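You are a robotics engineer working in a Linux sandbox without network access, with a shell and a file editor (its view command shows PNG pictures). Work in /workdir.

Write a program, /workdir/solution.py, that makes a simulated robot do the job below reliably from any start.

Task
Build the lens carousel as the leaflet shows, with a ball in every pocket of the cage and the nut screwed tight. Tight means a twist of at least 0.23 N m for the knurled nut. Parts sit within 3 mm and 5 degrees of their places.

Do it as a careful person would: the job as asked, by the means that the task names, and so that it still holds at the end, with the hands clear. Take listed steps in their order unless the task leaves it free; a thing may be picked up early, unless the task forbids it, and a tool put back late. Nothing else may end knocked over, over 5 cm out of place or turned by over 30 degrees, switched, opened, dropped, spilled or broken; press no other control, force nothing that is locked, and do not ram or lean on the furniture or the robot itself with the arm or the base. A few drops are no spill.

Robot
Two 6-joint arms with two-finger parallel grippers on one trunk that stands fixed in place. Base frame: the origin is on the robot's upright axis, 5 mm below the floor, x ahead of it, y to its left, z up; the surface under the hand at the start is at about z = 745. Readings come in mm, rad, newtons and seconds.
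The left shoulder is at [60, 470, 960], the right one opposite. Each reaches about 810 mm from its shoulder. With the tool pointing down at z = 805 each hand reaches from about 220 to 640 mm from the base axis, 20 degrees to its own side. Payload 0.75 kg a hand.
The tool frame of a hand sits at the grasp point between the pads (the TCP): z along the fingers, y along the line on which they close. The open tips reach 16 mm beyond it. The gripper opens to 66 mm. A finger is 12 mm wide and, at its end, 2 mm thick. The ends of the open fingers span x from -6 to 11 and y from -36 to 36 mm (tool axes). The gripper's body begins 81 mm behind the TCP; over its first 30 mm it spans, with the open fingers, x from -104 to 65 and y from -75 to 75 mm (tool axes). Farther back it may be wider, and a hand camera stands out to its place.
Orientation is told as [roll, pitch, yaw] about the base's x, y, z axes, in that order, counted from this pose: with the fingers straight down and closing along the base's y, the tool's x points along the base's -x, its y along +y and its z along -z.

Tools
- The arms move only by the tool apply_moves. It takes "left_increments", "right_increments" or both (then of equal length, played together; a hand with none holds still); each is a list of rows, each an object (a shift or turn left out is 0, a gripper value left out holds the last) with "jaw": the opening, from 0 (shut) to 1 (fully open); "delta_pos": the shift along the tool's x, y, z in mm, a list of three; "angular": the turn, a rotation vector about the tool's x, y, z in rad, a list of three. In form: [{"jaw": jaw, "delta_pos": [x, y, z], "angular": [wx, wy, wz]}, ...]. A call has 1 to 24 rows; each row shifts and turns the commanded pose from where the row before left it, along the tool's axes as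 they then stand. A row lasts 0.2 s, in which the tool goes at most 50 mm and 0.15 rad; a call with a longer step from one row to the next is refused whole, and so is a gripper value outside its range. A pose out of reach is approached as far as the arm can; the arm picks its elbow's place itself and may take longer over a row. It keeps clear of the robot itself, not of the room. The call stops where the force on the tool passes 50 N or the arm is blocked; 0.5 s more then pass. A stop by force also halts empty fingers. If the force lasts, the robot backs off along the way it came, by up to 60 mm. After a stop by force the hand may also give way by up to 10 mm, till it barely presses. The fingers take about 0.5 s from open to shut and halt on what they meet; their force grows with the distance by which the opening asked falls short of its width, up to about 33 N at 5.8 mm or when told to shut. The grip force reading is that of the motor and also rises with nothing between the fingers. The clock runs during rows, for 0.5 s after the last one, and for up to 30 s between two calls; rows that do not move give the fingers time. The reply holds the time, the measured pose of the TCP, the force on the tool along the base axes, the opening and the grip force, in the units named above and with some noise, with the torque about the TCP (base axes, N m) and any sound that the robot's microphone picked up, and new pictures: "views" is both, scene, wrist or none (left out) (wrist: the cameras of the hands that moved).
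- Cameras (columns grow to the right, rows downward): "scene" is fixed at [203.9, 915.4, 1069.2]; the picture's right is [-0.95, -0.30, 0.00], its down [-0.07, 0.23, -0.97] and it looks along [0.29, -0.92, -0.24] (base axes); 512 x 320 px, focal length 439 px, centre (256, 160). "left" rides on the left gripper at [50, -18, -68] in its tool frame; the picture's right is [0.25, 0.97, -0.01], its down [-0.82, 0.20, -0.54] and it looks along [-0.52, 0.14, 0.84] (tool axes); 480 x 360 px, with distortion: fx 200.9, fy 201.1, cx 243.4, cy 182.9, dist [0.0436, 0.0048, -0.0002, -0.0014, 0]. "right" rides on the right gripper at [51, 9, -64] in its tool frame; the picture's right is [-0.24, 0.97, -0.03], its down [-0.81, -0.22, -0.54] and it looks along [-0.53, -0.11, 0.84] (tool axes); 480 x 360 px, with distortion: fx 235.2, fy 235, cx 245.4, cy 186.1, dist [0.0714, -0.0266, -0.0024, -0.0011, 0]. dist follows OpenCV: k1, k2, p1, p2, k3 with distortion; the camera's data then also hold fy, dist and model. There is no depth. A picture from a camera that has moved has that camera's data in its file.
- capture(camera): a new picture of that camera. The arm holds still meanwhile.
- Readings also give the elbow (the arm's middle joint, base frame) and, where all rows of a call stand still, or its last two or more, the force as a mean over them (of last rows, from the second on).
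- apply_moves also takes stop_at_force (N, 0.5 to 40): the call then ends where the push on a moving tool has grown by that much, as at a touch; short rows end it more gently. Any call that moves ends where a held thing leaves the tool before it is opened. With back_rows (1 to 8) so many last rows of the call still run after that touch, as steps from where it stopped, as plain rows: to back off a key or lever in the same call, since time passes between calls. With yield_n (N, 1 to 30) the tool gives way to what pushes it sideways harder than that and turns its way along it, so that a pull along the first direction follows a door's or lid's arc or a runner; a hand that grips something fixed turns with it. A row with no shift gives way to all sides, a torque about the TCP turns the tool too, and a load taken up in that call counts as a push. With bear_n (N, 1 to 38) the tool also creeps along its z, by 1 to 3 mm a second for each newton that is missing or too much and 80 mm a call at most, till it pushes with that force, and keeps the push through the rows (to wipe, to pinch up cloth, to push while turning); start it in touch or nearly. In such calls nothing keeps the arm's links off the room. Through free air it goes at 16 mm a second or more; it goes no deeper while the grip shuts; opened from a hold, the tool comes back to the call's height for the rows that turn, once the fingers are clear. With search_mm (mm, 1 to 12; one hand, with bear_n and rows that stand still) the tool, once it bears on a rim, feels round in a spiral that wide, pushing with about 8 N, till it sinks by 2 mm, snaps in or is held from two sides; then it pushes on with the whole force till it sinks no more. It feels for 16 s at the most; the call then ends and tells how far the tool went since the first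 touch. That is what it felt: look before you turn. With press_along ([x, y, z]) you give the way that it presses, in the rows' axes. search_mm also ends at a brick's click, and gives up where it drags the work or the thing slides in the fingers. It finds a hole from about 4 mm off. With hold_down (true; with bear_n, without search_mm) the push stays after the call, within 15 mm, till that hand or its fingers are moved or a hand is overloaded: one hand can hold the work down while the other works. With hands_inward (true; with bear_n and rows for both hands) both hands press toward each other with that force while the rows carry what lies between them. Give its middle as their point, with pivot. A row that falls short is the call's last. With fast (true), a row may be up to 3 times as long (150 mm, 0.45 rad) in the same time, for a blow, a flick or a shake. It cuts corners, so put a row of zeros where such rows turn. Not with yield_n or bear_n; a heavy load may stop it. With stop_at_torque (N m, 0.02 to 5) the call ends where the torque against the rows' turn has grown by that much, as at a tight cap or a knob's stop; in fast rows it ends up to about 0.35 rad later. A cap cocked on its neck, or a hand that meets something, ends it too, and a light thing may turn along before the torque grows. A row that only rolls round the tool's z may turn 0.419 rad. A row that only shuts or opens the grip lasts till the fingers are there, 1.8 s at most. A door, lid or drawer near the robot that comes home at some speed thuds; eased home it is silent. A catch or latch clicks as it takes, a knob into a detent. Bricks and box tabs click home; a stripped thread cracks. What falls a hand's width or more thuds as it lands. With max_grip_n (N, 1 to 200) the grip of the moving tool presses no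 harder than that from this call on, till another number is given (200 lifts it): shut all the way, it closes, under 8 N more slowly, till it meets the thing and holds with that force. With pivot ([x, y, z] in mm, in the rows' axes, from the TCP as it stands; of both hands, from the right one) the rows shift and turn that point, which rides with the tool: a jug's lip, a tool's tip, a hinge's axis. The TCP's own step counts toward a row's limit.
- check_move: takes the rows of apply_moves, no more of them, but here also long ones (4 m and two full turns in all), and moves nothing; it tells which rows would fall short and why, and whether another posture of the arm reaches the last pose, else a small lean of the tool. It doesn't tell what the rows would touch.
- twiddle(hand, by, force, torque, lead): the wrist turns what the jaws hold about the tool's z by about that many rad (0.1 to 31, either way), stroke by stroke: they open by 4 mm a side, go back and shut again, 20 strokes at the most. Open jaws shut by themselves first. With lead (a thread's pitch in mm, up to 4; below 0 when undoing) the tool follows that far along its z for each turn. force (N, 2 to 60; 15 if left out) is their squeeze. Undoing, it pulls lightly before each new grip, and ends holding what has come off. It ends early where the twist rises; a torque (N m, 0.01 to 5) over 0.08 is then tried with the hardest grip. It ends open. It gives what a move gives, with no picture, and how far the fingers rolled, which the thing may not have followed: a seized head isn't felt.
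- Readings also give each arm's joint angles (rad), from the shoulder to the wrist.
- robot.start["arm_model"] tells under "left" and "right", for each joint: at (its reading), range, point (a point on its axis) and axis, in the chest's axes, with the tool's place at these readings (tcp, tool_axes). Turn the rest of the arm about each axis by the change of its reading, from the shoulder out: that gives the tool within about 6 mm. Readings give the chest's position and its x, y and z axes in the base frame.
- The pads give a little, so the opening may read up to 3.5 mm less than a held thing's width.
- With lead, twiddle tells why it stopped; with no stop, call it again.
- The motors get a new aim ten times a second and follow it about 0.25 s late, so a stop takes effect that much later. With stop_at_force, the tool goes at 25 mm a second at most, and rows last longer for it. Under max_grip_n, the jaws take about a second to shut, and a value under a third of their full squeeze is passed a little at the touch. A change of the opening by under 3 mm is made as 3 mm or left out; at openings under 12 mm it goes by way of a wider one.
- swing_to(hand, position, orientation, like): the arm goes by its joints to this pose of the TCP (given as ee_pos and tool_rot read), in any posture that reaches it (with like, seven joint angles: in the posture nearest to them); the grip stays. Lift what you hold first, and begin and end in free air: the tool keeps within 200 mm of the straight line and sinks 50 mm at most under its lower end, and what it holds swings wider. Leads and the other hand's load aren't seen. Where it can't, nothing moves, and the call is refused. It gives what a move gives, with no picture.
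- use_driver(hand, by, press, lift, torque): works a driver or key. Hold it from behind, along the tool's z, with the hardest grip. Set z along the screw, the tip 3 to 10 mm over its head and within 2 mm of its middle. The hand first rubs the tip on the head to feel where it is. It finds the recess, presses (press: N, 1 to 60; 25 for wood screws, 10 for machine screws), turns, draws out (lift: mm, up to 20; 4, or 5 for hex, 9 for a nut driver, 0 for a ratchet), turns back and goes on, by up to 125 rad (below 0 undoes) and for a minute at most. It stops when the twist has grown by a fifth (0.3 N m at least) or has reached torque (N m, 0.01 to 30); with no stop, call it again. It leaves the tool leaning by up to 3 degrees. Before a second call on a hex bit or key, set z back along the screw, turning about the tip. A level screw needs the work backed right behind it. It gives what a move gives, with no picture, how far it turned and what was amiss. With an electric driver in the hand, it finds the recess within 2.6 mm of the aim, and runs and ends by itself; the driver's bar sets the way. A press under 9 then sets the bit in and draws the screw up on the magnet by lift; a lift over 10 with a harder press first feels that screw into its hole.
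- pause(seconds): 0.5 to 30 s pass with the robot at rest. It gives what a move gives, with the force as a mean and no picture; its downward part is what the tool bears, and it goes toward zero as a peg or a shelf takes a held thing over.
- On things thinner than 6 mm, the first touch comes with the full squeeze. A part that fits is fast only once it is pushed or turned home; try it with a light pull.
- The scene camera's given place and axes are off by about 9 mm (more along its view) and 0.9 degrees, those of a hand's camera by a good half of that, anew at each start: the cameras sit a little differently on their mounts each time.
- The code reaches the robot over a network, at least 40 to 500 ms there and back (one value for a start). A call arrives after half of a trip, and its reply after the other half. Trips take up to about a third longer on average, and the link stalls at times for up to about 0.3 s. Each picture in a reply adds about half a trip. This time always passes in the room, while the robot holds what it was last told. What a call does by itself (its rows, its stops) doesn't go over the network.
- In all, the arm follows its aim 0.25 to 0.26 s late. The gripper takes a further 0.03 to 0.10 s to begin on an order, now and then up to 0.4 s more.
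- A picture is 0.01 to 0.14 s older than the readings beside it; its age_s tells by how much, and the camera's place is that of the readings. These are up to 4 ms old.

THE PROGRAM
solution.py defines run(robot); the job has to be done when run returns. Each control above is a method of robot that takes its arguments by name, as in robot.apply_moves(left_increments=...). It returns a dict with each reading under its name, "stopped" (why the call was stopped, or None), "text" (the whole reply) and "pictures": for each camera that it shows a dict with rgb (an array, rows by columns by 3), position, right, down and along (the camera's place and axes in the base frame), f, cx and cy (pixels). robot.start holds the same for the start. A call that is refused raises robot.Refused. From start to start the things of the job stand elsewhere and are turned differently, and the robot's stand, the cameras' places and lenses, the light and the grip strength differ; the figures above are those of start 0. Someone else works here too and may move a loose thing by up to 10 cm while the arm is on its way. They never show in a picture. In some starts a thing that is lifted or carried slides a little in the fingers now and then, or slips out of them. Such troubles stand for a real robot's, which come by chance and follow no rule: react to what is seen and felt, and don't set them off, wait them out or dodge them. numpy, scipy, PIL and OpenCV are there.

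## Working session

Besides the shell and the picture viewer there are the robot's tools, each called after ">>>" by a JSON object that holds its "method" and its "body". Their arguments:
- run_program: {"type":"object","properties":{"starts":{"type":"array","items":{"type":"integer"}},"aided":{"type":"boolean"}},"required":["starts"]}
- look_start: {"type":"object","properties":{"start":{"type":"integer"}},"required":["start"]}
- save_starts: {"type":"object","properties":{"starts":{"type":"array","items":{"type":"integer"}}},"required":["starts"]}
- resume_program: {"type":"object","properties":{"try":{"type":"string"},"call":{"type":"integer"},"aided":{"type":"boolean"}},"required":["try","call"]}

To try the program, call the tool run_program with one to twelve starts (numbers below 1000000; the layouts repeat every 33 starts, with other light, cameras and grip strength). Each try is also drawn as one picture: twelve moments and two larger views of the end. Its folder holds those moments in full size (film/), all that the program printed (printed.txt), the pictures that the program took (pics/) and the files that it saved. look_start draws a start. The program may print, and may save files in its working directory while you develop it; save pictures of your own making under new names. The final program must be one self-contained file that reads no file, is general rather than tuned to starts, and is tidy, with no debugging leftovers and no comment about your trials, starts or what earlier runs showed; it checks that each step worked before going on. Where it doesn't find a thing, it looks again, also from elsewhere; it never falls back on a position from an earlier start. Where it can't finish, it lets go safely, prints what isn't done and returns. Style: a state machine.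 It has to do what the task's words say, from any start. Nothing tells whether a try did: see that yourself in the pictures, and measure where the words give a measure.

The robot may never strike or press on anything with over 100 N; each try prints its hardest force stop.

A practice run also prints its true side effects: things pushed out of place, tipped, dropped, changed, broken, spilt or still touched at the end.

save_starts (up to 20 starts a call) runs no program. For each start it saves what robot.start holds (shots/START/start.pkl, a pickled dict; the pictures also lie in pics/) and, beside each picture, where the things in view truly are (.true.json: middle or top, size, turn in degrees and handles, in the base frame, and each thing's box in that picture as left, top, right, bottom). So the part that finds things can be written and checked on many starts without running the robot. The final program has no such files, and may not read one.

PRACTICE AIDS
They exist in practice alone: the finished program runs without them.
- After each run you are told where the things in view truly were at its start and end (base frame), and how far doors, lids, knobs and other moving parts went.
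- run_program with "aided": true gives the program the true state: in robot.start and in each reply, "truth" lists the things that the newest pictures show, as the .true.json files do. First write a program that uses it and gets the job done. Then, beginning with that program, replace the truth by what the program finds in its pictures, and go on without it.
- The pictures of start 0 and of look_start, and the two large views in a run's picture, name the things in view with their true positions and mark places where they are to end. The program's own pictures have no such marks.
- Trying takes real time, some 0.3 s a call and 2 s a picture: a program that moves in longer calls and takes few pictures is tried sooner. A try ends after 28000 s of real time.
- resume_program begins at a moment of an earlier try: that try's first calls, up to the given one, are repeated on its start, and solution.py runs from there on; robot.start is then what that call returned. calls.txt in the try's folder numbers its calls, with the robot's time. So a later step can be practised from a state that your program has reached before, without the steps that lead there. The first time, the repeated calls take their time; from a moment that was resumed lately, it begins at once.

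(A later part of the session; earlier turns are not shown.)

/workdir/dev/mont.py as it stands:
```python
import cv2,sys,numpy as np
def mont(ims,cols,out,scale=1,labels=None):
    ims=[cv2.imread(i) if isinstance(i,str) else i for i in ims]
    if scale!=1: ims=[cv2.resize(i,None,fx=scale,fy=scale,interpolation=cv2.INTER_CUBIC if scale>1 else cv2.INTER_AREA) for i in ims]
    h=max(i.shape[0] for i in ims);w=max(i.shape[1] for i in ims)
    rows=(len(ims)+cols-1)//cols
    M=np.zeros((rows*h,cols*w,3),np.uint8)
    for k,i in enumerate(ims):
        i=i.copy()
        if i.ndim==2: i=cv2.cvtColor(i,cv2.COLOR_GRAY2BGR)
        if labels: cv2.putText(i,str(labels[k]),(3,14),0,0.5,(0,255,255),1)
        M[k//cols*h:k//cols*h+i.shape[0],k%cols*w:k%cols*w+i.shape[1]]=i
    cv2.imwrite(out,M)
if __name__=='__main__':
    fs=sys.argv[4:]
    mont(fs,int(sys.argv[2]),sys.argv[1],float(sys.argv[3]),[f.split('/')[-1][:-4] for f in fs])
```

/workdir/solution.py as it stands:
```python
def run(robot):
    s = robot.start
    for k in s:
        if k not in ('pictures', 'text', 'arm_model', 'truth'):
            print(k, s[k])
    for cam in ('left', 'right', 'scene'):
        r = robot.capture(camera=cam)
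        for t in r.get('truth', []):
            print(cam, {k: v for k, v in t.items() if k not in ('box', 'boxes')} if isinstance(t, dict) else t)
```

```bash
cd /workdir && head -c 3500 runs/046_start182/printed.txt
```

```text
stopped None
time 340.9
left_ee_pos [292.5, 337.2, 797.6]
left_tool_rot [-0.003, 0.021, 0.122]
left_force [-0.7, -0.2, -1.9]
left_ft_torque [-0.01, -0.06, -0.04]
left_grip_width 13.6
left_finger_force 33.0
left_joint angles [0.506, 0.154, 0.0, 2.403, 0.028, 0.6, 0.606]
left_elbow [152.0, 419.0, 1246.9]
right_ee_pos [275.0, -491.1, 991.6]
right_tool_rot [-0.003, -0.036, 1.362]
right_force [2.2, -1.0, 0.4]
right_ft_torque [0.04, -0.13, -0.01]
right_grip_width 66.0
right_finger_force 0.0
right_joint angles [-0.133, -0.456, 0.0, 2.243, 0.037, 1.349, -1.501]
right_elbow [-18.1, -459.9, 1255.7]
left joints allow a turn about the tool's z of [3.665, -2.443]
chest position [-0.1, -0.0, 959.9]
chest axes [[1.0, 0.0, 0.0], [0.0, 1.0, 0.0], [0.0, 0.0, 1.0]]
left {'name': 'spindle base', 'centre': [395.0, 59.0, 778.0], 'size': [164.0, 164.0, 81.0], 'yaw': -74.0, 'tilt': 0, 'foot_top_z': [737.0, 818.0]}
left {'name': 'grooved race', 'centre': [395.0, 59.0, 757.0], 'size': [108.0, 107.0, 6.0], 'yaw': -106.0, 'tilt': 0, 'foot_top_z': [754.0, 760.0]}
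left {'name': 'bronze bush', 'centre': [395.0, 59.0, 781.0], 'size': [15.0, 15.0, 42.0], 'yaw': -10.0, 'tilt': 0, 'foot_top_z': [760.0, 802.0]}
left {'name': 'ball cage', 'centre': [395.0, 59.0, 766.0], 'size': [110.0, 112.0, 13.0], 'yaw': 85.0, 'tilt': 0, 'foot_top_z': [760.0, 772.0]}
left {'name': 'steel ball', 'centre': [838.0, 721.0, 745.0], 'size': [15.0, 15.0, 15.0], 'yaw': -6.0, 'tilt': 104, 'foot_top_z': [733.0, 758.0]}
left {'name': 'steel ball', 'centre': [778.0, 419.0, 745.0], 'size': [15.0, 15.0, 15.0], 'yaw': 79.0, 'tilt': 112, 'foot_top_z': [733.0, 757.0]}
left {'name': 'steel ball', 'centre': [289.0, 337.0, 786.0], 'size': [15.0, 15.0, 15.0], 'yaw': -42.0, 'tilt': 125, 'foot_top_z': [774.0, 798.0]}
left {'name': 'steel ball', 'centre': [430.0, 34.0, 765.0], 'size': [15.0, 15.0, 15.0], 'yaw': -136.0, 'tilt': 41, 'foot_top_z': [754.0, 777.0]}
left {'name': 'steel ball', 'centre': [352.0, 137.0, 745.0], 'size': [15.0, 15.0, 15.0], 'yaw': 78.0, 'tilt': 41, 'foot_top_z': [732.0, 758.0]}
left {'name': 'steel ball', 'centre': [402.0, 153.0, 745.0], 'size': [15.0, 15.0, 15.0], 'yaw': 48.0, 'tilt': 68, 'foot_top_z': [733.0, 757.0]}
left {'name': 'steel ball', 'centre': [547.0, -72.0, 745.0], 'size': [15.0, 15.0, 15.0], 'yaw': -149.0, 'tilt': 56, 'foot_top_z': [732.0, 759.0]}
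left {'name': 'steel ball', 'centre': [632.0, 304.0, 745.0], 'size': [15.0, 15.0, 15.0], 'yaw': 7.0, 'tilt': 35, 'foot_top_z': [734.0, 757.0]}
left {'name': 'thrust disc', 'centre': [342.0, -138.0, 752.0], 'size': [108.0, 108.0, 11.0], 'yaw': 110.0, 'tilt': 0, 'foot_top_z': [746.0, 757.0]}
left {'name': 'acacia platter', 'centre': [387.0, 349.0, 758.0], 'size': [164.0, 164.0, 25.0], 'yaw': 59.0, 'tilt': 0, 'foot_top_z': [746.0, 771.0]}
left {'name': 'brass washer', 'centre': [364.0, -308.0, 754.0], 'size': [27.0, 27.0, 3.0], 'yaw': -86.0, 'tilt': 0, 'foot_top_z': [753.0, 756.0]}
left {'name': 'knurled nut', 'centre': [283.0, -267.0, 754.0], 'size': [31.0, 29.0, 15.0], 'yaw': -75.0, 'tilt': 0, 'foot_top_z': [746.0, 762.0]}
right {'name': 'spindle base', 'centre': [395.0, 59.0, 778.0], 'size': [164.0, 164.0, 81.0], 'yaw': -74.0, 'tilt': 0, 'foot_top_z': [737.0, 818.0]}
right {'name': 'grooved race', 'centre': [395.0, 59.0, 757.0], 'size': [108.0, 107.0, 6.0], 'yaw': -106.0, 'tilt': 0, 'foot_top_z': [754.0, 760.0]}
right {'name': 'bronze bush', 'centre': [395.0, 59.0, 781.0], 'size': [15.0, 15.0, 42.0], 'yaw': -10.0, 'tilt': 0, 'foo
```

>>> {"method": "look_start", "body": {"start": 182}}

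```text
time: 0.0
left_ee_pos: [260.3, 126.2, 1075.8]
left_tool_rot: [0.016, 0.009, -0.002]
left_force: [0.2, 0.5, -0.1]
left_ft_torque: [0.01, -0.01, 0.0]
left_grip_width: 66.0
left_finger_force: 0.1
left_joint angles: [1.044, 0.147, 0.0, 1.333, 0.0, 1.681, 1.04]
left_elbow: [111.9, 381.0, 1248.0]
right_ee_pos: [276.6, -80.2, 1059.7]
right_tool_rot: [-0.014, 0.008, 0.005]
right_force: [-0.2, 0.2, 0.2]
right_ft_torque: [0.01, 0.03, -0.02]
right_grip_width: 66.0
right_finger_force: 0.0
right_joint angles: [1.063, 0.319, 0.0, 1.14, 0.002, 1.698, 1.058]
right_elbow: [133.1, -338.1, 1226.2]
chest position: [-0.1, -0.0, 959.9]
chest axes: [[1.0, 0.0002, 0.0], [-0.0002, 1.0, 0.0], [0.0, 0.0, 1.0]]
pictures: runs/047_start182/pics/000_scene.png, runs/047_start182/pics/000_right.png, runs/047_start182/pics/000_left.png
```

```bash
cd /workdir && P=runs/045_start182/pics; python dev/mont.py tmp/m.png 3 1.3 runs/047_start182/pics/000_left.png $P/031_left.png $P/105_left.png $P/189_left.png $P/214_left.png $P/219_left.png $P/221_left.png $P/228_left.png $P/208_right.png; ls $P | grep -E '^(1[0-9][0-9]|2[0-2][0-9])_.*png' | tr '\n' ' '; sed -n 183,206p runs/045_start182/calls.txt | tr '\n' ';'
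```

```text
101_right.png 105_left.png 107_left.png 120_left.png 122_left.png 126_right.png 128_right.png 130_right.png 132_right.png 143_right.png 146_right.png 163_right.png 165_right.png 167_right.png 169_right.png 170_left.png 173_right.png 175_right.png 185_right.png 188_right.png 189_left.png 208_right.png 211_right.png 214_left.png 216_left.png 219_left.png 221_left.png 228_left.png 183 282.6 s apply_moves;184 283.5 s apply_moves;185 284.6 s apply_moves;186 285.5 s apply_moves;187 288.3 s apply_moves;188 289.2 s apply_moves;189 290.4 s apply_moves;190 291.2 s apply_moves;191 292.6 s apply_moves;192 295.3 s apply_moves;193 296.4 s apply_moves;194 297.4 s apply_moves;195 298.5 s apply_moves;196 299.9 s apply_moves;197 300.8 s apply_moves;198 302.4 s apply_moves;199 307.2 s apply_moves;200 308.2 s apply_moves;201 309.1 s apply_moves;202 310.3 s apply_moves;203 311.2 s apply_moves;204 312.0 s apply_moves;205 312.9 s apply_moves;206 314.0 s apply_moves;
```

View /workdir/tmp/m.png

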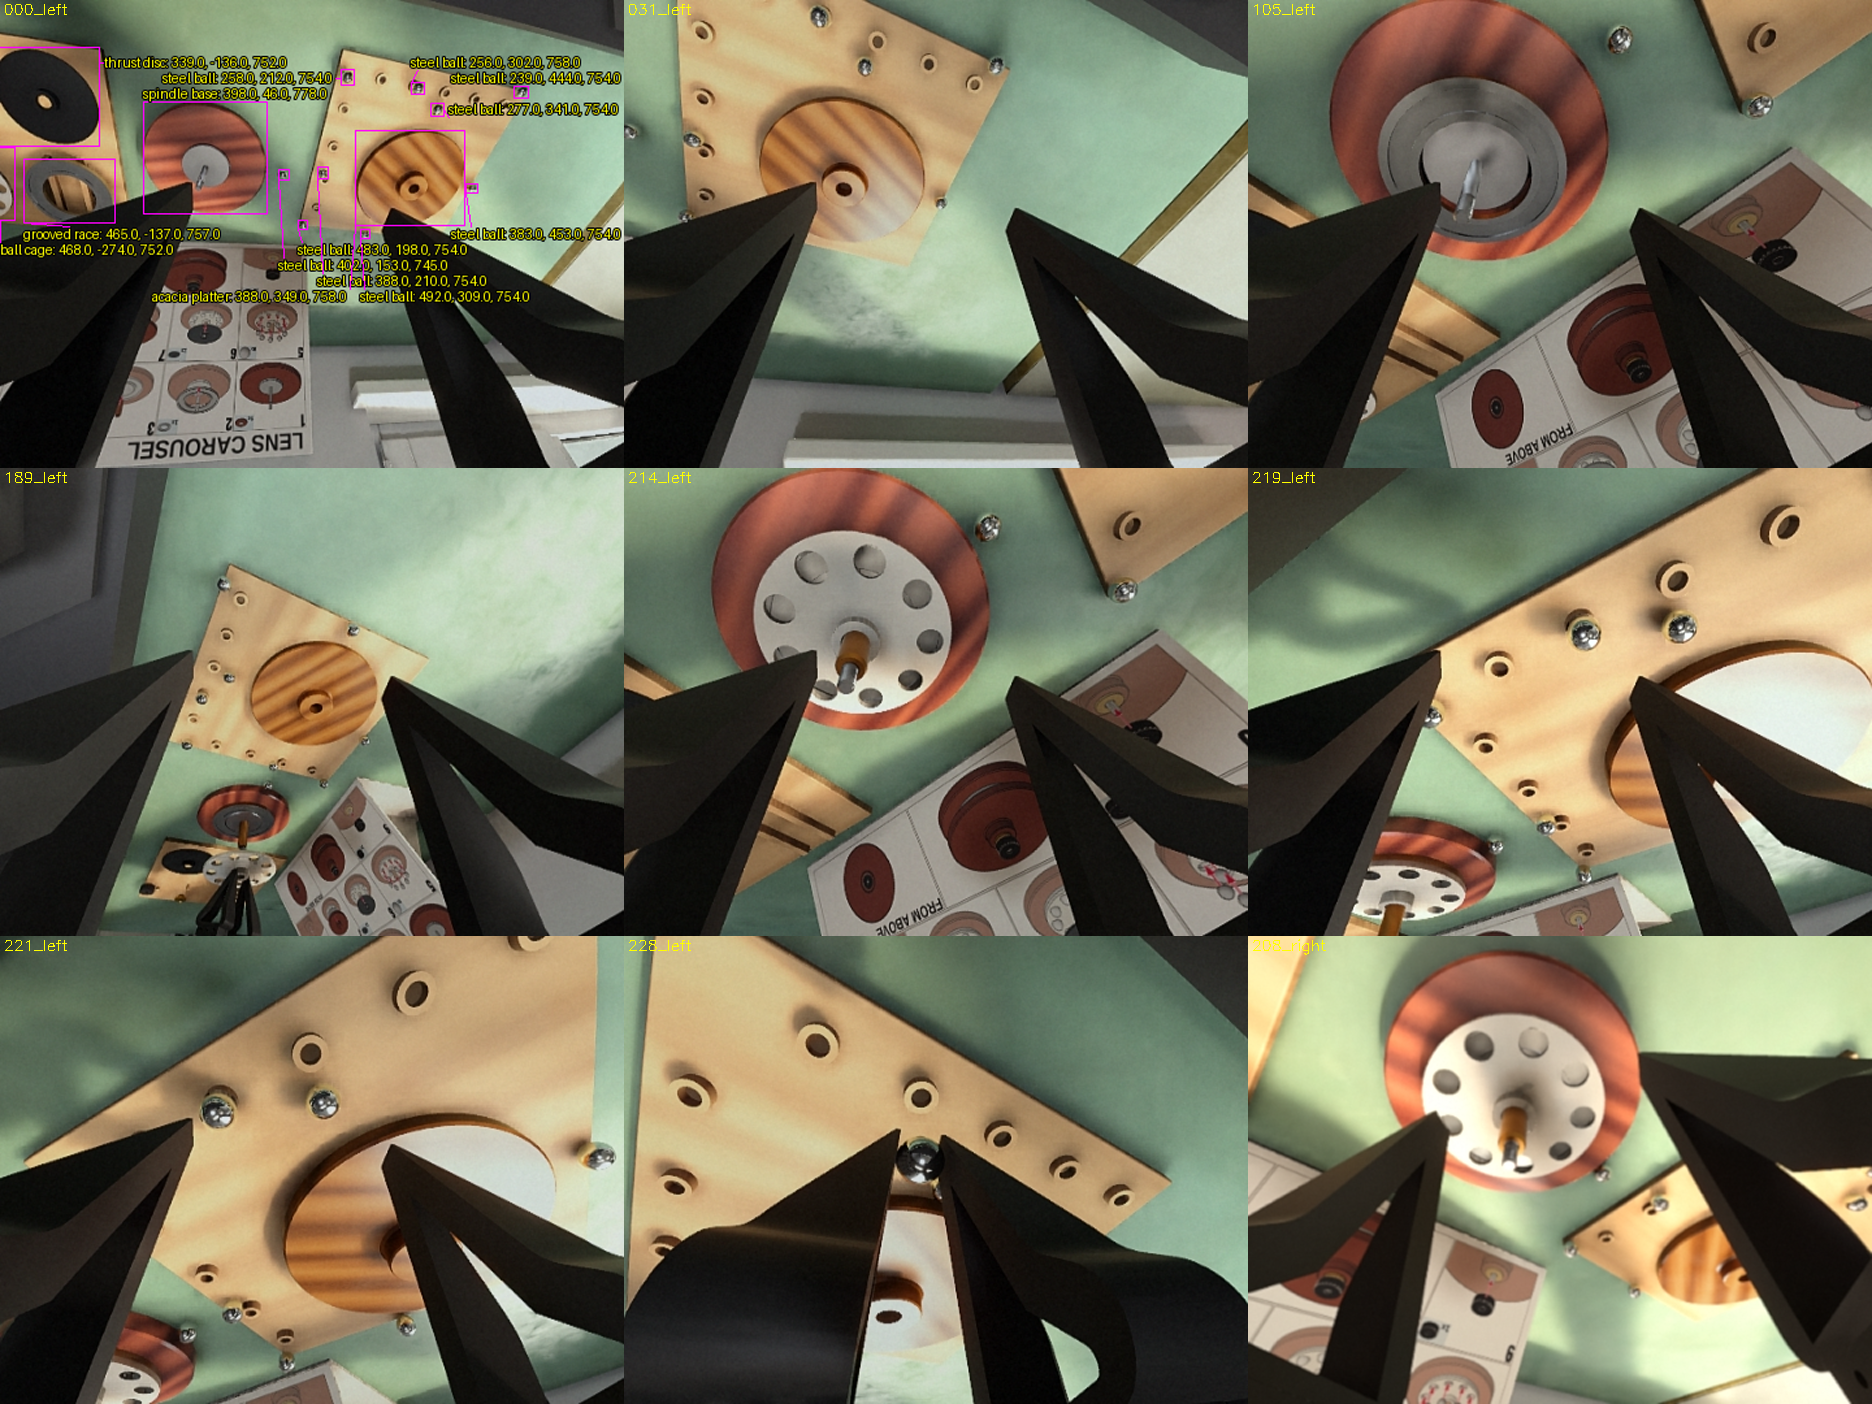

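```bash
cd /workdir && cat > src/x_probe.py <<'EOF'
def run(robot):
    s = robot.start
    for k in s:
        if k.startswith('left_') and 'joint' not in k or k == 'time':
            print(k, s[k])
    print([k for k in s], s['text'][-300:])
    r = robot.capture(camera='left')
    print([t['centre'] for t in r.get('truth', []) if t['name'] in ('steel ball', 'platter board')])
EOF
cp src/x_probe.py solution.py
```

```text
(no output)
```

>>> {"method": "resume_program", "body": {"try": "045_start182", "call": 225, "aided": true}}

```text
start 182: the program ran to its end; ended at 339 s after 1 calls; force stops 0; side effects: the hand isn't clear of table ball2; picture: runs/048_start182/film.png
truly, at the start (base frame, mm): spindle base middle [398.0, 46.0, 778.0], turned -74.0 degrees; grooved race middle [465.0, -137.0, 757.0], turned -88.0 degrees; bronze bush middle [293.0, -321.0, 767.0], turned -16.0 degrees; ball cage middle [468.0, -274.0, 752.0], turned 49.0 degrees; steel ball middle [239.0, 444.0, 754.0], turned -146.0 degrees; steel ball middle [383.0, 453.0, 754.0], turned 164.0 degrees; steel ball middle [277.0, 341.0, 754.0], turned -96.0 degrees; steel ball middle [256.0, 302.0, 758.0], turned -91.0 degrees; steel ball middle [258.0, 212.0, 754.0], turned -115.0 degrees; steel ball middle [483.0, 198.0, 754.0], turned 8.0 degrees; steel ball middle [402.0, 153.0, 745.0], turned 48.0 degrees; steel ball middle [388.0, 210.0, 754.0], turned 134.0 degrees; steel ball middle [492.0, 309.0, 754.0], turned 6.0 degrees; thrust disc middle [339.0, -136.0, 752.0], turned 111.0 degrees; acacia platter middle [388.0, 349.0, 758.0], turned 60.0 degrees; brass washer middle [363.0, -306.0, 754.0], turned -85.0 degrees
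truly, at the end (base frame, mm): spindle base middle [395.0, 59.0, 778.0], turned -74.0 degrees; grooved race middle [395.0, 59.0, 757.0], turned -106.0 degrees; bronze bush middle [395.0, 59.0, 781.0], turned -10.0 degrees; ball cage middle [395.0, 59.0, 766.0], turned 85.0 degrees; steel ball middle [778.0, 419.0, 745.0], turned 79.0 degrees; steel ball middle [290.0, 337.0, 754.0], turned -42.0 degrees; steel ball middle [430.0, 34.0, 765.0], turned -136.0 degrees; steel ball middle [532.0, 195.0, 745.0], turned 14.0 degrees; steel ball middle [547.0, -72.0, 745.0], turned -149.0 degrees; thrust disc middle [342.0, -138.0, 752.0], turned 110.0 degrees; acacia platter middle [387.0, 349.0, 758.0], turned 59.0 degrees; brass washer middle [364.0, -308.0, 754.0], turned -86.0 degrees; knurled nut middle [283.0, -267.0, 754.0], turned -75.0 degrees; platter board middle [363.0, 328.0, 746.0], turned -92.0 degrees; bearing board middle [406.0, -208.0, 749.0], turned -92.0 degrees
time 338.3
left_ee_pos [294.2, 336.4, 765.5]
left_tool_rot [-0.003, 0.023, 0.124]
left_force [0.7, -0.8, 2.2]
left_ft_torque [0.05, 0.08, -0.05]
left_grip_width 24.5
left_finger_force 0.0
left_elbow [181.0, 403.0, 1232.9]
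['stopped', 'text', 'time', 'left_ee_pos', 'left_tool_rot', 'left_force', 'left_ft_torque', 'left_grip_width', 'left_finger_force', 'left_joint angles', 'left_elbow', 'right_ee_pos', 'right_tool_rot', 'right_force', 'right_ft_torque', 'right_grip_width', 'right_finger_force', 'right_joint angles', 'right_elbow', "left joints allow a turn about the tool's z of", 'chest position', 'chest axes', 'truth', 'pictures', 'arm_model'] 66.0
right_finger_force: 0.0
right_joint angles: [-0.133, -0.456, 0.0, 2.243, 0.037, 1.349, -1.501]
right_elbow: [-18.1, -459.9, 1255.7]
left joints allow a turn about the tool's z of: [3.665, -2.443]
chest position: [-0.1, -0.0, 959.9]
chest axes: [[1.0, 0.0, 0.0], [0.0, 1.0, 0.0], [0.0, 0.0, 1.0]]
[[838.0, 721.0, 745.0], [778.0, 419.0, 745.0], [290.0, 337.0, 754.0], [430.0, 34.0, 765.0], [352.0, 137.0, 745.0], [402.0, 153.0, 745.0], [547.0, -72.0, 745.0], [632.0, 304.0, 745.0]]
```

>>> {"method": "resume_program", "body": {"try": "045_start182", "call": 223, "aided": true}}

```text
start 182: the program ran to its end; ended at 337 s after 1 calls; force stops 0; side effects: the hand isn't clear of table ball2; picture: runs/049_start182/film.png
truly, at the start (base frame, mm): spindle base middle [398.0, 46.0, 778.0], turned -74.0 degrees; grooved race middle [465.0, -137.0, 757.0], turned -88.0 degrees; bronze bush middle [293.0, -321.0, 767.0], turned -16.0 degrees; ball cage middle [468.0, -274.0, 752.0], turned 49.0 degrees; steel ball middle [239.0, 444.0, 754.0], turned -146.0 degrees; steel ball middle [383.0, 453.0, 754.0], turned 164.0 degrees; steel ball middle [277.0, 341.0, 754.0], turned -96.0 degrees; steel ball middle [256.0, 302.0, 758.0], turned -91.0 degrees; steel ball middle [258.0, 212.0, 754.0], turned -115.0 degrees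; steel ball middle [483.0, 198.0, 754.0], turned 8.0 degrees; steel ball middle [402.0, 153.0, 745.0], turned 48.0 degrees; steel ball middle [388.0, 210.0, 754.0], turned 134.0 degrees; steel ball middle [492.0, 309.0, 754.0], turned 6.0 degrees; thrust disc middle [339.0, -136.0, 752.0], turned 111.0 degrees; acacia platter middle [388.0, 349.0, 758.0], turned 60.0 degrees; brass washer middle [363.0, -306.0, 754.0], turned -85.0 degrees
truly, at the end (base frame, mm): spindle base middle [395.0, 59.0, 778.0], turned -74.0 degrees; grooved race middle [395.0, 59.0, 757.0], turned -106.0 degrees; bronze bush middle [395.0, 59.0, 781.0], turned -10.0 degrees; ball cage middle [395.0, 59.0, 766.0], turned 85.0 degrees; steel ball middle [778.0, 419.0, 745.0], turned 79.0 degrees; steel ball middle [290.0, 337.0, 754.0], turned -42.0 degrees; steel ball middle [430.0, 34.0, 765.0], turned -136.0 degrees; steel ball middle [532.0, 195.0, 745.0], turned 14.0 degrees; steel ball middle [547.0, -72.0, 745.0], turned -149.0 degrees; thrust disc middle [342.0, -138.0, 752.0], turned 110.0 degrees; acacia platter middle [387.0, 349.0, 758.0], turned 59.0 degrees; brass washer middle [364.0, -308.0, 754.0], turned -86.0 degrees; knurled nut middle [283.0, -267.0, 754.0], turned -75.0 degrees; platter board middle [363.0, 328.0, 746.0], turned -92.0 degrees; bearing board middle [406.0, -208.0, 749.0], turned -92.0 degrees
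time 336.4
left_ee_pos [293.3, 337.9, 791.6]
left_tool_rot [0.002, 0.024, 0.124]
left_force [-2.2, 0.7, 2.0]
left_ft_torque [0.06, 0.08, -0.05]
left_grip_width 24.5
left_finger_force 0.0
left_elbow [158.0, 416.0, 1244.9]
['stopped', 'text', 'time', 'left_ee_pos', 'left_tool_rot', 'left_force', 'left_ft_torque', 'left_grip_width', 'left_finger_force', 'left_joint angles', 'left_elbow', 'right_ee_pos', 'right_tool_rot', 'right_force', 'right_ft_torque', 'right_grip_width', 'right_finger_force', 'right_joint angles', 'right_elbow', "left joints allow a turn about the tool's z of", 'chest position', 'chest axes', 'truth', 'pictures', 'arm_model'] 66.0
right_finger_force: 0.0
right_joint angles: [-0.133, -0.456, 0.0, 2.243, 0.037, 1.349, -1.501]
right_elbow: [-18.1, -459.9, 1255.7]
left joints allow a turn about the tool's z of: [3.665, -2.443]
chest position: [-0.1, -0.0, 959.9]
chest axes: [[1.0, 0.0, 0.0], [0.0, 1.0, 0.0], [0.0, 0.0, 1.0]]
[[838.0, 721.0, 745.0], [778.0, 419.0, 745.0], [290.0, 337.0, 754.0], [430.0, 34.0, 765.0], [352.0, 137.0, 745.0], [402.0, 153.0, 745.0], [547.0, -72.0, 745.0], [632.0, 304.0, 745.0]]
```

>>> {"method": "resume_program", "body": {"try": "045_start182", "call": 222, "aided": true}}

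```text
start 182: the program ran to its end; ended at 336 s after 1 calls; force stops 0; side effects: the hand isn't clear of table ball2; picture: runs/050_start182/film.png
truly, at the start (base frame, mm): spindle base middle [398.0, 46.0, 778.0], turned -74.0 degrees; grooved race middle [465.0, -137.0, 757.0], turned -88.0 degrees; bronze bush middle [293.0, -321.0, 767.0], turned -16.0 degrees; ball cage middle [468.0, -274.0, 752.0], turned 49.0 degrees; steel ball middle [239.0, 444.0, 754.0], turned -146.0 degrees; steel ball middle [383.0, 453.0, 754.0], turned 164.0 degrees; steel ball middle [277.0, 341.0, 754.0], turned -96.0 degrees; steel ball middle [256.0, 302.0, 758.0], turned -91.0 degrees; steel ball middle [258.0, 212.0, 754.0], turned -115.0 degrees; steel ball middle [483.0, 198.0, 754.0], turned 8.0 degrees; steel ball middle [402.0, 153.0, 745.0], turned 48.0 degrees; steel ball middle [388.0, 210.0, 754.0], turned 134.0 degrees; steel ball middle [492.0, 309.0, 754.0], turned 6.0 degrees; thrust disc middle [339.0, -136.0, 752.0], turned 111.0 degrees; acacia platter middle [388.0, 349.0, 758.0], turned 60.0 degrees; brass washer middle [363.0, -306.0, 754.0], turned -85.0 degrees
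truly, at the end (base frame, mm): spindle base middle [395.0, 59.0, 778.0], turned -74.0 degrees; grooved race middle [395.0, 59.0, 757.0], turned -106.0 degrees; bronze bush middle [395.0, 59.0, 781.0], turned -10.0 degrees; ball cage middle [395.0, 59.0, 766.0], turned 85.0 degrees; steel ball middle [778.0, 419.0, 745.0], turned 79.0 degrees; steel ball middle [290.0, 337.0, 754.0], turned -42.0 degrees; steel ball middle [430.0, 34.0, 765.0], turned -136.0 degrees; steel ball middle [532.0, 195.0, 745.0], turned 14.0 degrees; steel ball middle [547.0, -72.0, 745.0], turned -149.0 degrees; thrust disc middle [342.0, -138.0, 752.0], turned 110.0 degrees; acacia platter middle [387.0, 349.0, 758.0], turned 59.0 degrees; brass washer middle [364.0, -308.0, 754.0], turned -86.0 degrees; knurled nut middle [283.0, -267.0, 754.0], turned -75.0 degrees; platter board middle [363.0, 328.0, 746.0], turned -92.0 degrees; bearing board middle [406.0, -208.0, 749.0], turned -92.0 degrees
time 335.5
left_ee_pos [292.9, 338.0, 793.1]
left_tool_rot [0.004, 0.026, 0.122]
left_force [-2.0, 0.6, 1.8]
left_ft_torque [0.05, 0.08, -0.04]
left_grip_width 24.5
left_finger_force 0.0
left_elbow [156.0, 417.0, 1244.9]
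['stopped', 'text', 'time', 'left_ee_pos', 'left_tool_rot', 'left_force', 'left_ft_torque', 'left_grip_width', 'left_finger_force', 'left_joint angles', 'left_elbow', 'right_ee_pos', 'right_tool_rot', 'right_force', 'right_ft_torque', 'right_grip_width', 'right_finger_force', 'right_joint angles', 'right_elbow', "left joints allow a turn about the tool's z of", 'chest position', 'chest axes', 'truth', 'pictures', 'arm_model'] 66.0
right_finger_force: 0.0
right_joint angles: [-0.133, -0.456, 0.0, 2.243, 0.037, 1.349, -1.501]
right_elbow: [-18.1, -459.9, 1255.7]
left joints allow a turn about the tool's z of: [3.665, -2.443]
chest position: [-0.1, -0.0, 959.9]
chest axes: [[1.0, 0.0, 0.0], [0.0, 1.0, 0.0], [0.0, 0.0, 1.0]]
[[838.0, 721.0, 745.0], [778.0, 419.0, 745.0], [290.0, 337.0, 754.0], [430.0, 34.0, 765.0], [352.0, 137.0, 745.0], [402.0, 153.0, 745.0], [547.0, -72.0, 745.0], [632.0, 304.0, 745.0]]
```

>>> {"method": "resume_program", "body": {"try": "045_start182", "call": 221, "aided": true}}

```text
start 182: the program ran to its end; ended at 334 s after 1 calls; force stops 0; side effects: none; picture: runs/051_start182/film.png
truly, at the start (base frame, mm): spindle base middle [398.0, 46.0, 778.0], turned -74.0 degrees; grooved race middle [465.0, -137.0, 757.0], turned -88.0 degrees; bronze bush middle [293.0, -321.0, 767.0], turned -16.0 degrees; ball cage middle [468.0, -274.0, 752.0], turned 49.0 degrees; steel ball middle [239.0, 444.0, 754.0], turned -146.0 degrees; steel ball middle [383.0, 453.0, 754.0], turned 164.0 degrees; steel ball middle [277.0, 341.0, 754.0], turned -96.0 degrees; steel ball middle [256.0, 302.0, 758.0], turned -91.0 degrees; steel ball middle [258.0, 212.0, 754.0], turned -115.0 degrees; steel ball middle [483.0,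 198.0, 754.0], turned 8.0 degrees; steel ball middle [402.0, 153.0, 745.0], turned 48.0 degrees; steel ball middle [388.0, 210.0, 754.0], turned 134.0 degrees; steel ball middle [492.0, 309.0, 754.0], turned 6.0 degrees; thrust disc middle [339.0, -136.0, 752.0], turned 111.0 degrees; acacia platter middle [388.0, 349.0, 758.0], turned 60.0 degrees; brass washer middle [363.0, -306.0, 754.0], turned -85.0 degrees
truly, at the end (base frame, mm): spindle base middle [395.0, 59.0, 778.0], turned -74.0 degrees; grooved race middle [395.0, 59.0, 757.0], turned -106.0 degrees; bronze bush middle [395.0, 59.0, 781.0], turned -10.0 degrees; ball cage middle [395.0, 59.0, 766.0], turned 85.0 degrees; steel ball middle [778.0, 419.0, 745.0], turned 79.0 degrees; steel ball middle [290.0, 337.0, 754.0], turned -42.0 degrees; steel ball middle [430.0, 34.0, 765.0], turned -136.0 degrees; steel ball middle [532.0, 195.0, 745.0], turned 14.0 degrees; steel ball middle [547.0, -72.0, 745.0], turned -149.0 degrees; steel ball middle [632.0, 304.0, 745.0], turned 7.0 degrees; thrust disc middle [342.0, -138.0, 752.0], turned 110.0 degrees; acacia platter middle [387.0, 349.0, 758.0], turned 59.0 degrees; brass washer middle [364.0, -308.0, 754.0], turned -86.0 degrees; knurled nut middle [283.0, -267.0, 754.0], turned -75.0 degrees; platter board middle [363.0, 328.0, 746.0], turned -92.0 degrees; bearing board middle [406.0, -208.0, 749.0], turned -92.0 degrees
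time 333.3
left_ee_pos [290.2, 368.5, 800.5]
left_tool_rot [-0.023, 0.028, -0.492]
left_force [0.0, -0.3, 1.3]
left_mean force [0.09, 0.15, 0.55]
left_ft_torque [-0.04, -0.07, 0.01]
left_grip_width 24.5
left_finger_force 0.1
left_elbow [146.0, 434.0, 1251.0]
['stopped', 'text', 'time', 'left_ee_pos', 'left_tool_rot', 'left_force', 'left_mean force', 'left_ft_torque', 'left_grip_width', 'left_finger_force', 'left_joint angles', 'left_elbow', 'right_ee_pos', 'right_tool_rot', 'right_force', 'right_mean force', 'right_ft_torque', 'right_grip_width', 'right_finger_force', 'right_joint angles', 'right_elbow', "left joints allow a turn about the tool's z of", 'chest position', 'chest axes', 'truth', 'pictures', 'arm_model'] 66.0
right_finger_force: 0.0
right_joint angles: [-0.133, -0.456, 0.0, 2.243, 0.037, 1.349, -1.501]
right_elbow: [-18.0, -460.1, 1256.1]
left joints allow a turn about the tool's z of: [2.967, -3.142]
chest position: [-0.1, -0.0, 959.9]
chest axes: [[1.0, 0.0, 0.0], [0.0, 1.0, 0.0], [0.0, 0.0, 1.0]]
[[838.0, 721.0, 745.0], [778.0, 419.0, 745.0], [290.0, 337.0, 754.0], [430.0, 34.0, 765.0], [352.0, 137.0, 745.0], [532.0, 195.0, 745.0], [402.0, 153.0, 745.0], [547.0, -72.0, 745.0], [632.0, 304.0, 745.0]]
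```

>>> {"method": "resume_program", "body": {"try": "045_start182", "call": 220, "aided": true}}

```text
start 182: the program ran to its end; ended at 332 s after 1 calls; force stops 0; side effects: none; picture: runs/052_start182/film.png
truly, at the start (base frame, mm): spindle base middle [398.0, 46.0, 778.0], turned -74.0 degrees; grooved race middle [465.0, -137.0, 757.0], turned -88.0 degrees; bronze bush middle [293.0, -321.0, 767.0], turned -16.0 degrees; ball cage middle [468.0, -274.0, 752.0], turned 49.0 degrees; steel ball middle [239.0, 444.0, 754.0], turned -146.0 degrees; steel ball middle [383.0, 453.0, 754.0], turned 164.0 degrees; steel ball middle [277.0, 341.0, 754.0], turned -96.0 degrees; steel ball middle [256.0, 302.0, 758.0], turned -91.0 degrees; steel ball middle [258.0, 212.0, 754.0], turned -115.0 degrees; steel ball middle [483.0, 198.0, 754.0], turned 8.0 degrees; steel ball middle [402.0, 153.0, 745.0], turned 48.0 degrees; steel ball middle [388.0, 210.0, 754.0], turned 134.0 degrees; steel ball middle [492.0, 309.0, 754.0], turned 6.0 degrees; thrust disc middle [339.0, -136.0, 752.0], turned 111.0 degrees; acacia platter middle [388.0, 349.0, 758.0], turned 60.0 degrees; brass washer middle [363.0, -306.0, 754.0], turned -85.0 degrees
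truly, at the end (base frame, mm): spindle base middle [395.0, 59.0, 778.0], turned -74.0 degrees; grooved race middle [395.0, 59.0, 757.0], turned -106.0 degrees; bronze bush middle [395.0, 59.0, 781.0], turned -10.0 degrees; ball cage middle [395.0, 59.0, 766.0], turned 85.0 degrees; steel ball middle [778.0, 419.0, 745.0], turned 79.0 degrees; steel ball middle [290.0, 337.0, 754.0], turned -42.0 degrees; steel ball middle [430.0, 34.0, 765.0], turned -136.0 degrees; steel ball middle [532.0, 195.0, 745.0], turned 14.0 degrees; steel ball middle [547.0, -72.0, 745.0], turned -149.0 degrees; steel ball middle [632.0, 304.0, 745.0], turned 7.0 degrees; thrust disc middle [342.0, -138.0, 752.0], turned 110.0 degrees; acacia platter middle [387.0, 349.0, 758.0], turned 59.0 degrees; brass washer middle [364.0, -308.0, 754.0], turned -86.0 degrees; knurled nut middle [283.0, -267.0, 754.0], turned -75.0 degrees; platter board middle [363.0, 328.0, 746.0], turned -92.0 degrees; bearing board middle [406.0, -208.0, 749.0], turned -92.0 degrees
time 331.4
left_ee_pos [290.5, 368.4, 800.5]
left_tool_rot [-0.023, 0.026, -0.492]
left_force [0.0, -0.3, 1.9]
left_mean force [0.12, 0.24, 0.92]
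left_ft_torque [-0.02, -0.01, 0.02]
left_grip_width 66.0
left_finger_force 0.1
left_elbow [146.0, 434.0, 1251.0]
['stopped', 'text', 'time', 'left_ee_pos', 'left_tool_rot', 'left_force', 'left_mean force', 'left_ft_torque', 'left_grip_width', 'left_finger_force', 'left_joint angles', 'left_elbow', 'right_ee_pos', 'right_tool_rot', 'right_force', 'right_mean force', 'right_ft_torque', 'right_grip_width', 'right_finger_force', 'right_joint angles', 'right_elbow', "left joints allow a turn about the tool's z of", 'chest position', 'chest axes', 'truth', 'pictures', 'arm_model'] 66.0
right_finger_force: 0.0
right_joint angles: [-0.133, -0.456, 0.0, 2.243, 0.037, 1.349, -1.501]
right_elbow: [-18.0, -460.1, 1256.1]
left joints allow a turn about the tool's z of: [2.967, -3.142]
chest position: [-0.1, -0.0, 959.9]
chest axes: [[1.0, 0.0, 0.0], [0.0, 1.0, 0.0], [0.0, 0.0, 1.0]]
[[838.0, 721.0, 745.0], [778.0, 419.0, 745.0], [290.0, 337.0, 754.0], [430.0, 34.0, 765.0], [352.0, 137.0, 745.0], [532.0, 195.0, 745.0], [402.0, 153.0, 745.0], [547.0, -72.0, 745.0], [632.0, 304.0, 745.0]]
```

```bash
cd /workdir && P=runs/045_start180/pics; ls $P | grep -E '^(4[3-9][0-9]|5[0-4][0-9])_.*png' | tr '\n' ' '; echo; sed -n 470,545p runs/045_start180/calls.txt | awk '{printf "%s:%s ", $1,$2}'
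```

```text
432_left.png 434_left.png 442_left.png 447_left.png 455_left.png 457_left.png 460_right.png 462_right.png 463_left.png 465_right.png 467_right.png 474_right.png 478_right.png 479_left.png 496_right.png 498_right.png 502_left.png 504_left.png 505_right.png 507_left.png 509_left.png 517_left.png 520_left.png 521_right.png 537_left.png 539_left.png 542_right.png 544_right.png 546_right.png 548_right.png 
470:733.1 471:737.0 472:738.0 473:739.1 474:740.5 475:741.5 476:742.5 477:743.5 478:745.0 479:746.0 480:747.0 481:748.4 482:749.8 483:751.0 484:752.3 485:754.0 486:755.2 487:756.4 488:757.4 489:758.8 490:759.8 491:763.9 492:768.4 493:769.5 494:770.8 495:771.8 496:775.3 497:776.4 498:777.8 499:778.8 500:780.3 501:783.1 502:784.1 503:785.4 504:786.6 505:788.4 506:789.8 507:790.8 508:794.9 509:795.9 510:797.1 511:798.2 512:799.2 513:800.2 514:801.3 515:802.5 516:803.9 517:805.1 518:806.3 519:807.5 520:808.8 521:809.8 522:811.2 523:812.4 524:817.2 525:820.7 526:821.7 527:823.1 528:824.1 529:825.5 530:826.5 531:828.1 532:829.1 533:832.3 534:833.4 535:834.5 536:835.5 537:837.8 538:838.9 539:840.2 540:841.3 541:844.9 542:848.4 543:849.4 544:850.8 545:851.8 
```

```bash
cd /workdir && P=runs/045_start180/pics; ls $P | grep -E '^(5[4-9][0-9]|6[0-2][0-9])_.*png' | tr '\n' ' '; echo; sed -n 537,625p runs/045_start180/calls.txt | awk '{printf "%s:%s ", $1,$2}'; python dev/mont.py tmp/m.png 4 1.0 $(ls $P | grep -E '^(5[4-9][0-9]|60[0-9])_.*png' | head -20 | sed "s#^#$P/#")
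```

```text
542_right.png 544_right.png 546_right.png 548_right.png 557_right.png 559_right.png 571_right.png 573_right.png 576_left.png 578_left.png 580_left.png 582_left.png 585_left.png 587_left.png 589_left.png 591_left.png 594_right.png 596_right.png 599_left.png 601_left.png 604_right.png 606_right.png 610_left.png 612_left.png 615_right.png 617_right.png 620_left.png 622_left.png 624_left.png 626_left.png 628_left.png 
537:837.8 538:838.9 539:840.2 540:841.3 541:844.9 542:848.4 543:849.4 544:850.8 545:851.8 546:855.8 547:859.2 548:860.3 549:861.7 550:862.7 551:866.6 552:870.1 553:871.1 554:872.3 555:873.4 556:877.2 557:880.7 558:881.6 559:883.0 560:884.0 561:887.9 562:891.3 563:892.4 564:893.8 565:894.8 566:898.7 567:902.1 568:903.2 569:904.6 570:905.6 571:908.5 572:909.5 573:910.9 574:911.9 575:913.7 576:914.8 577:916.2 578:917.3 579:919.5 580:920.5 581:922.0 582:923.0 583:926.8 584:930.2 585:931.2 586:932.6 587:933.6 588:937.5 589:941.0 590:942.0 591:943.4 592:944.5 593:948.4 594:952.0 595:953.0 596:954.2 597:955.2 598:957.2 599:958.3 600:959.7 601:960.7 602:964.4 603:967.8 604:968.8 605:970.2 606:971.2 607:974.4 608:975.5 609:976.8 610:977.8 611:982.1 612:987.2 613:988.2 614:990.3 615:991.3 616:993.1 617:994.2 618:996.7 619:997.7 620:1001.5 621:1002.5 622:1005.9 623:1006.9 624:1009.7 625:1010.7 
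```

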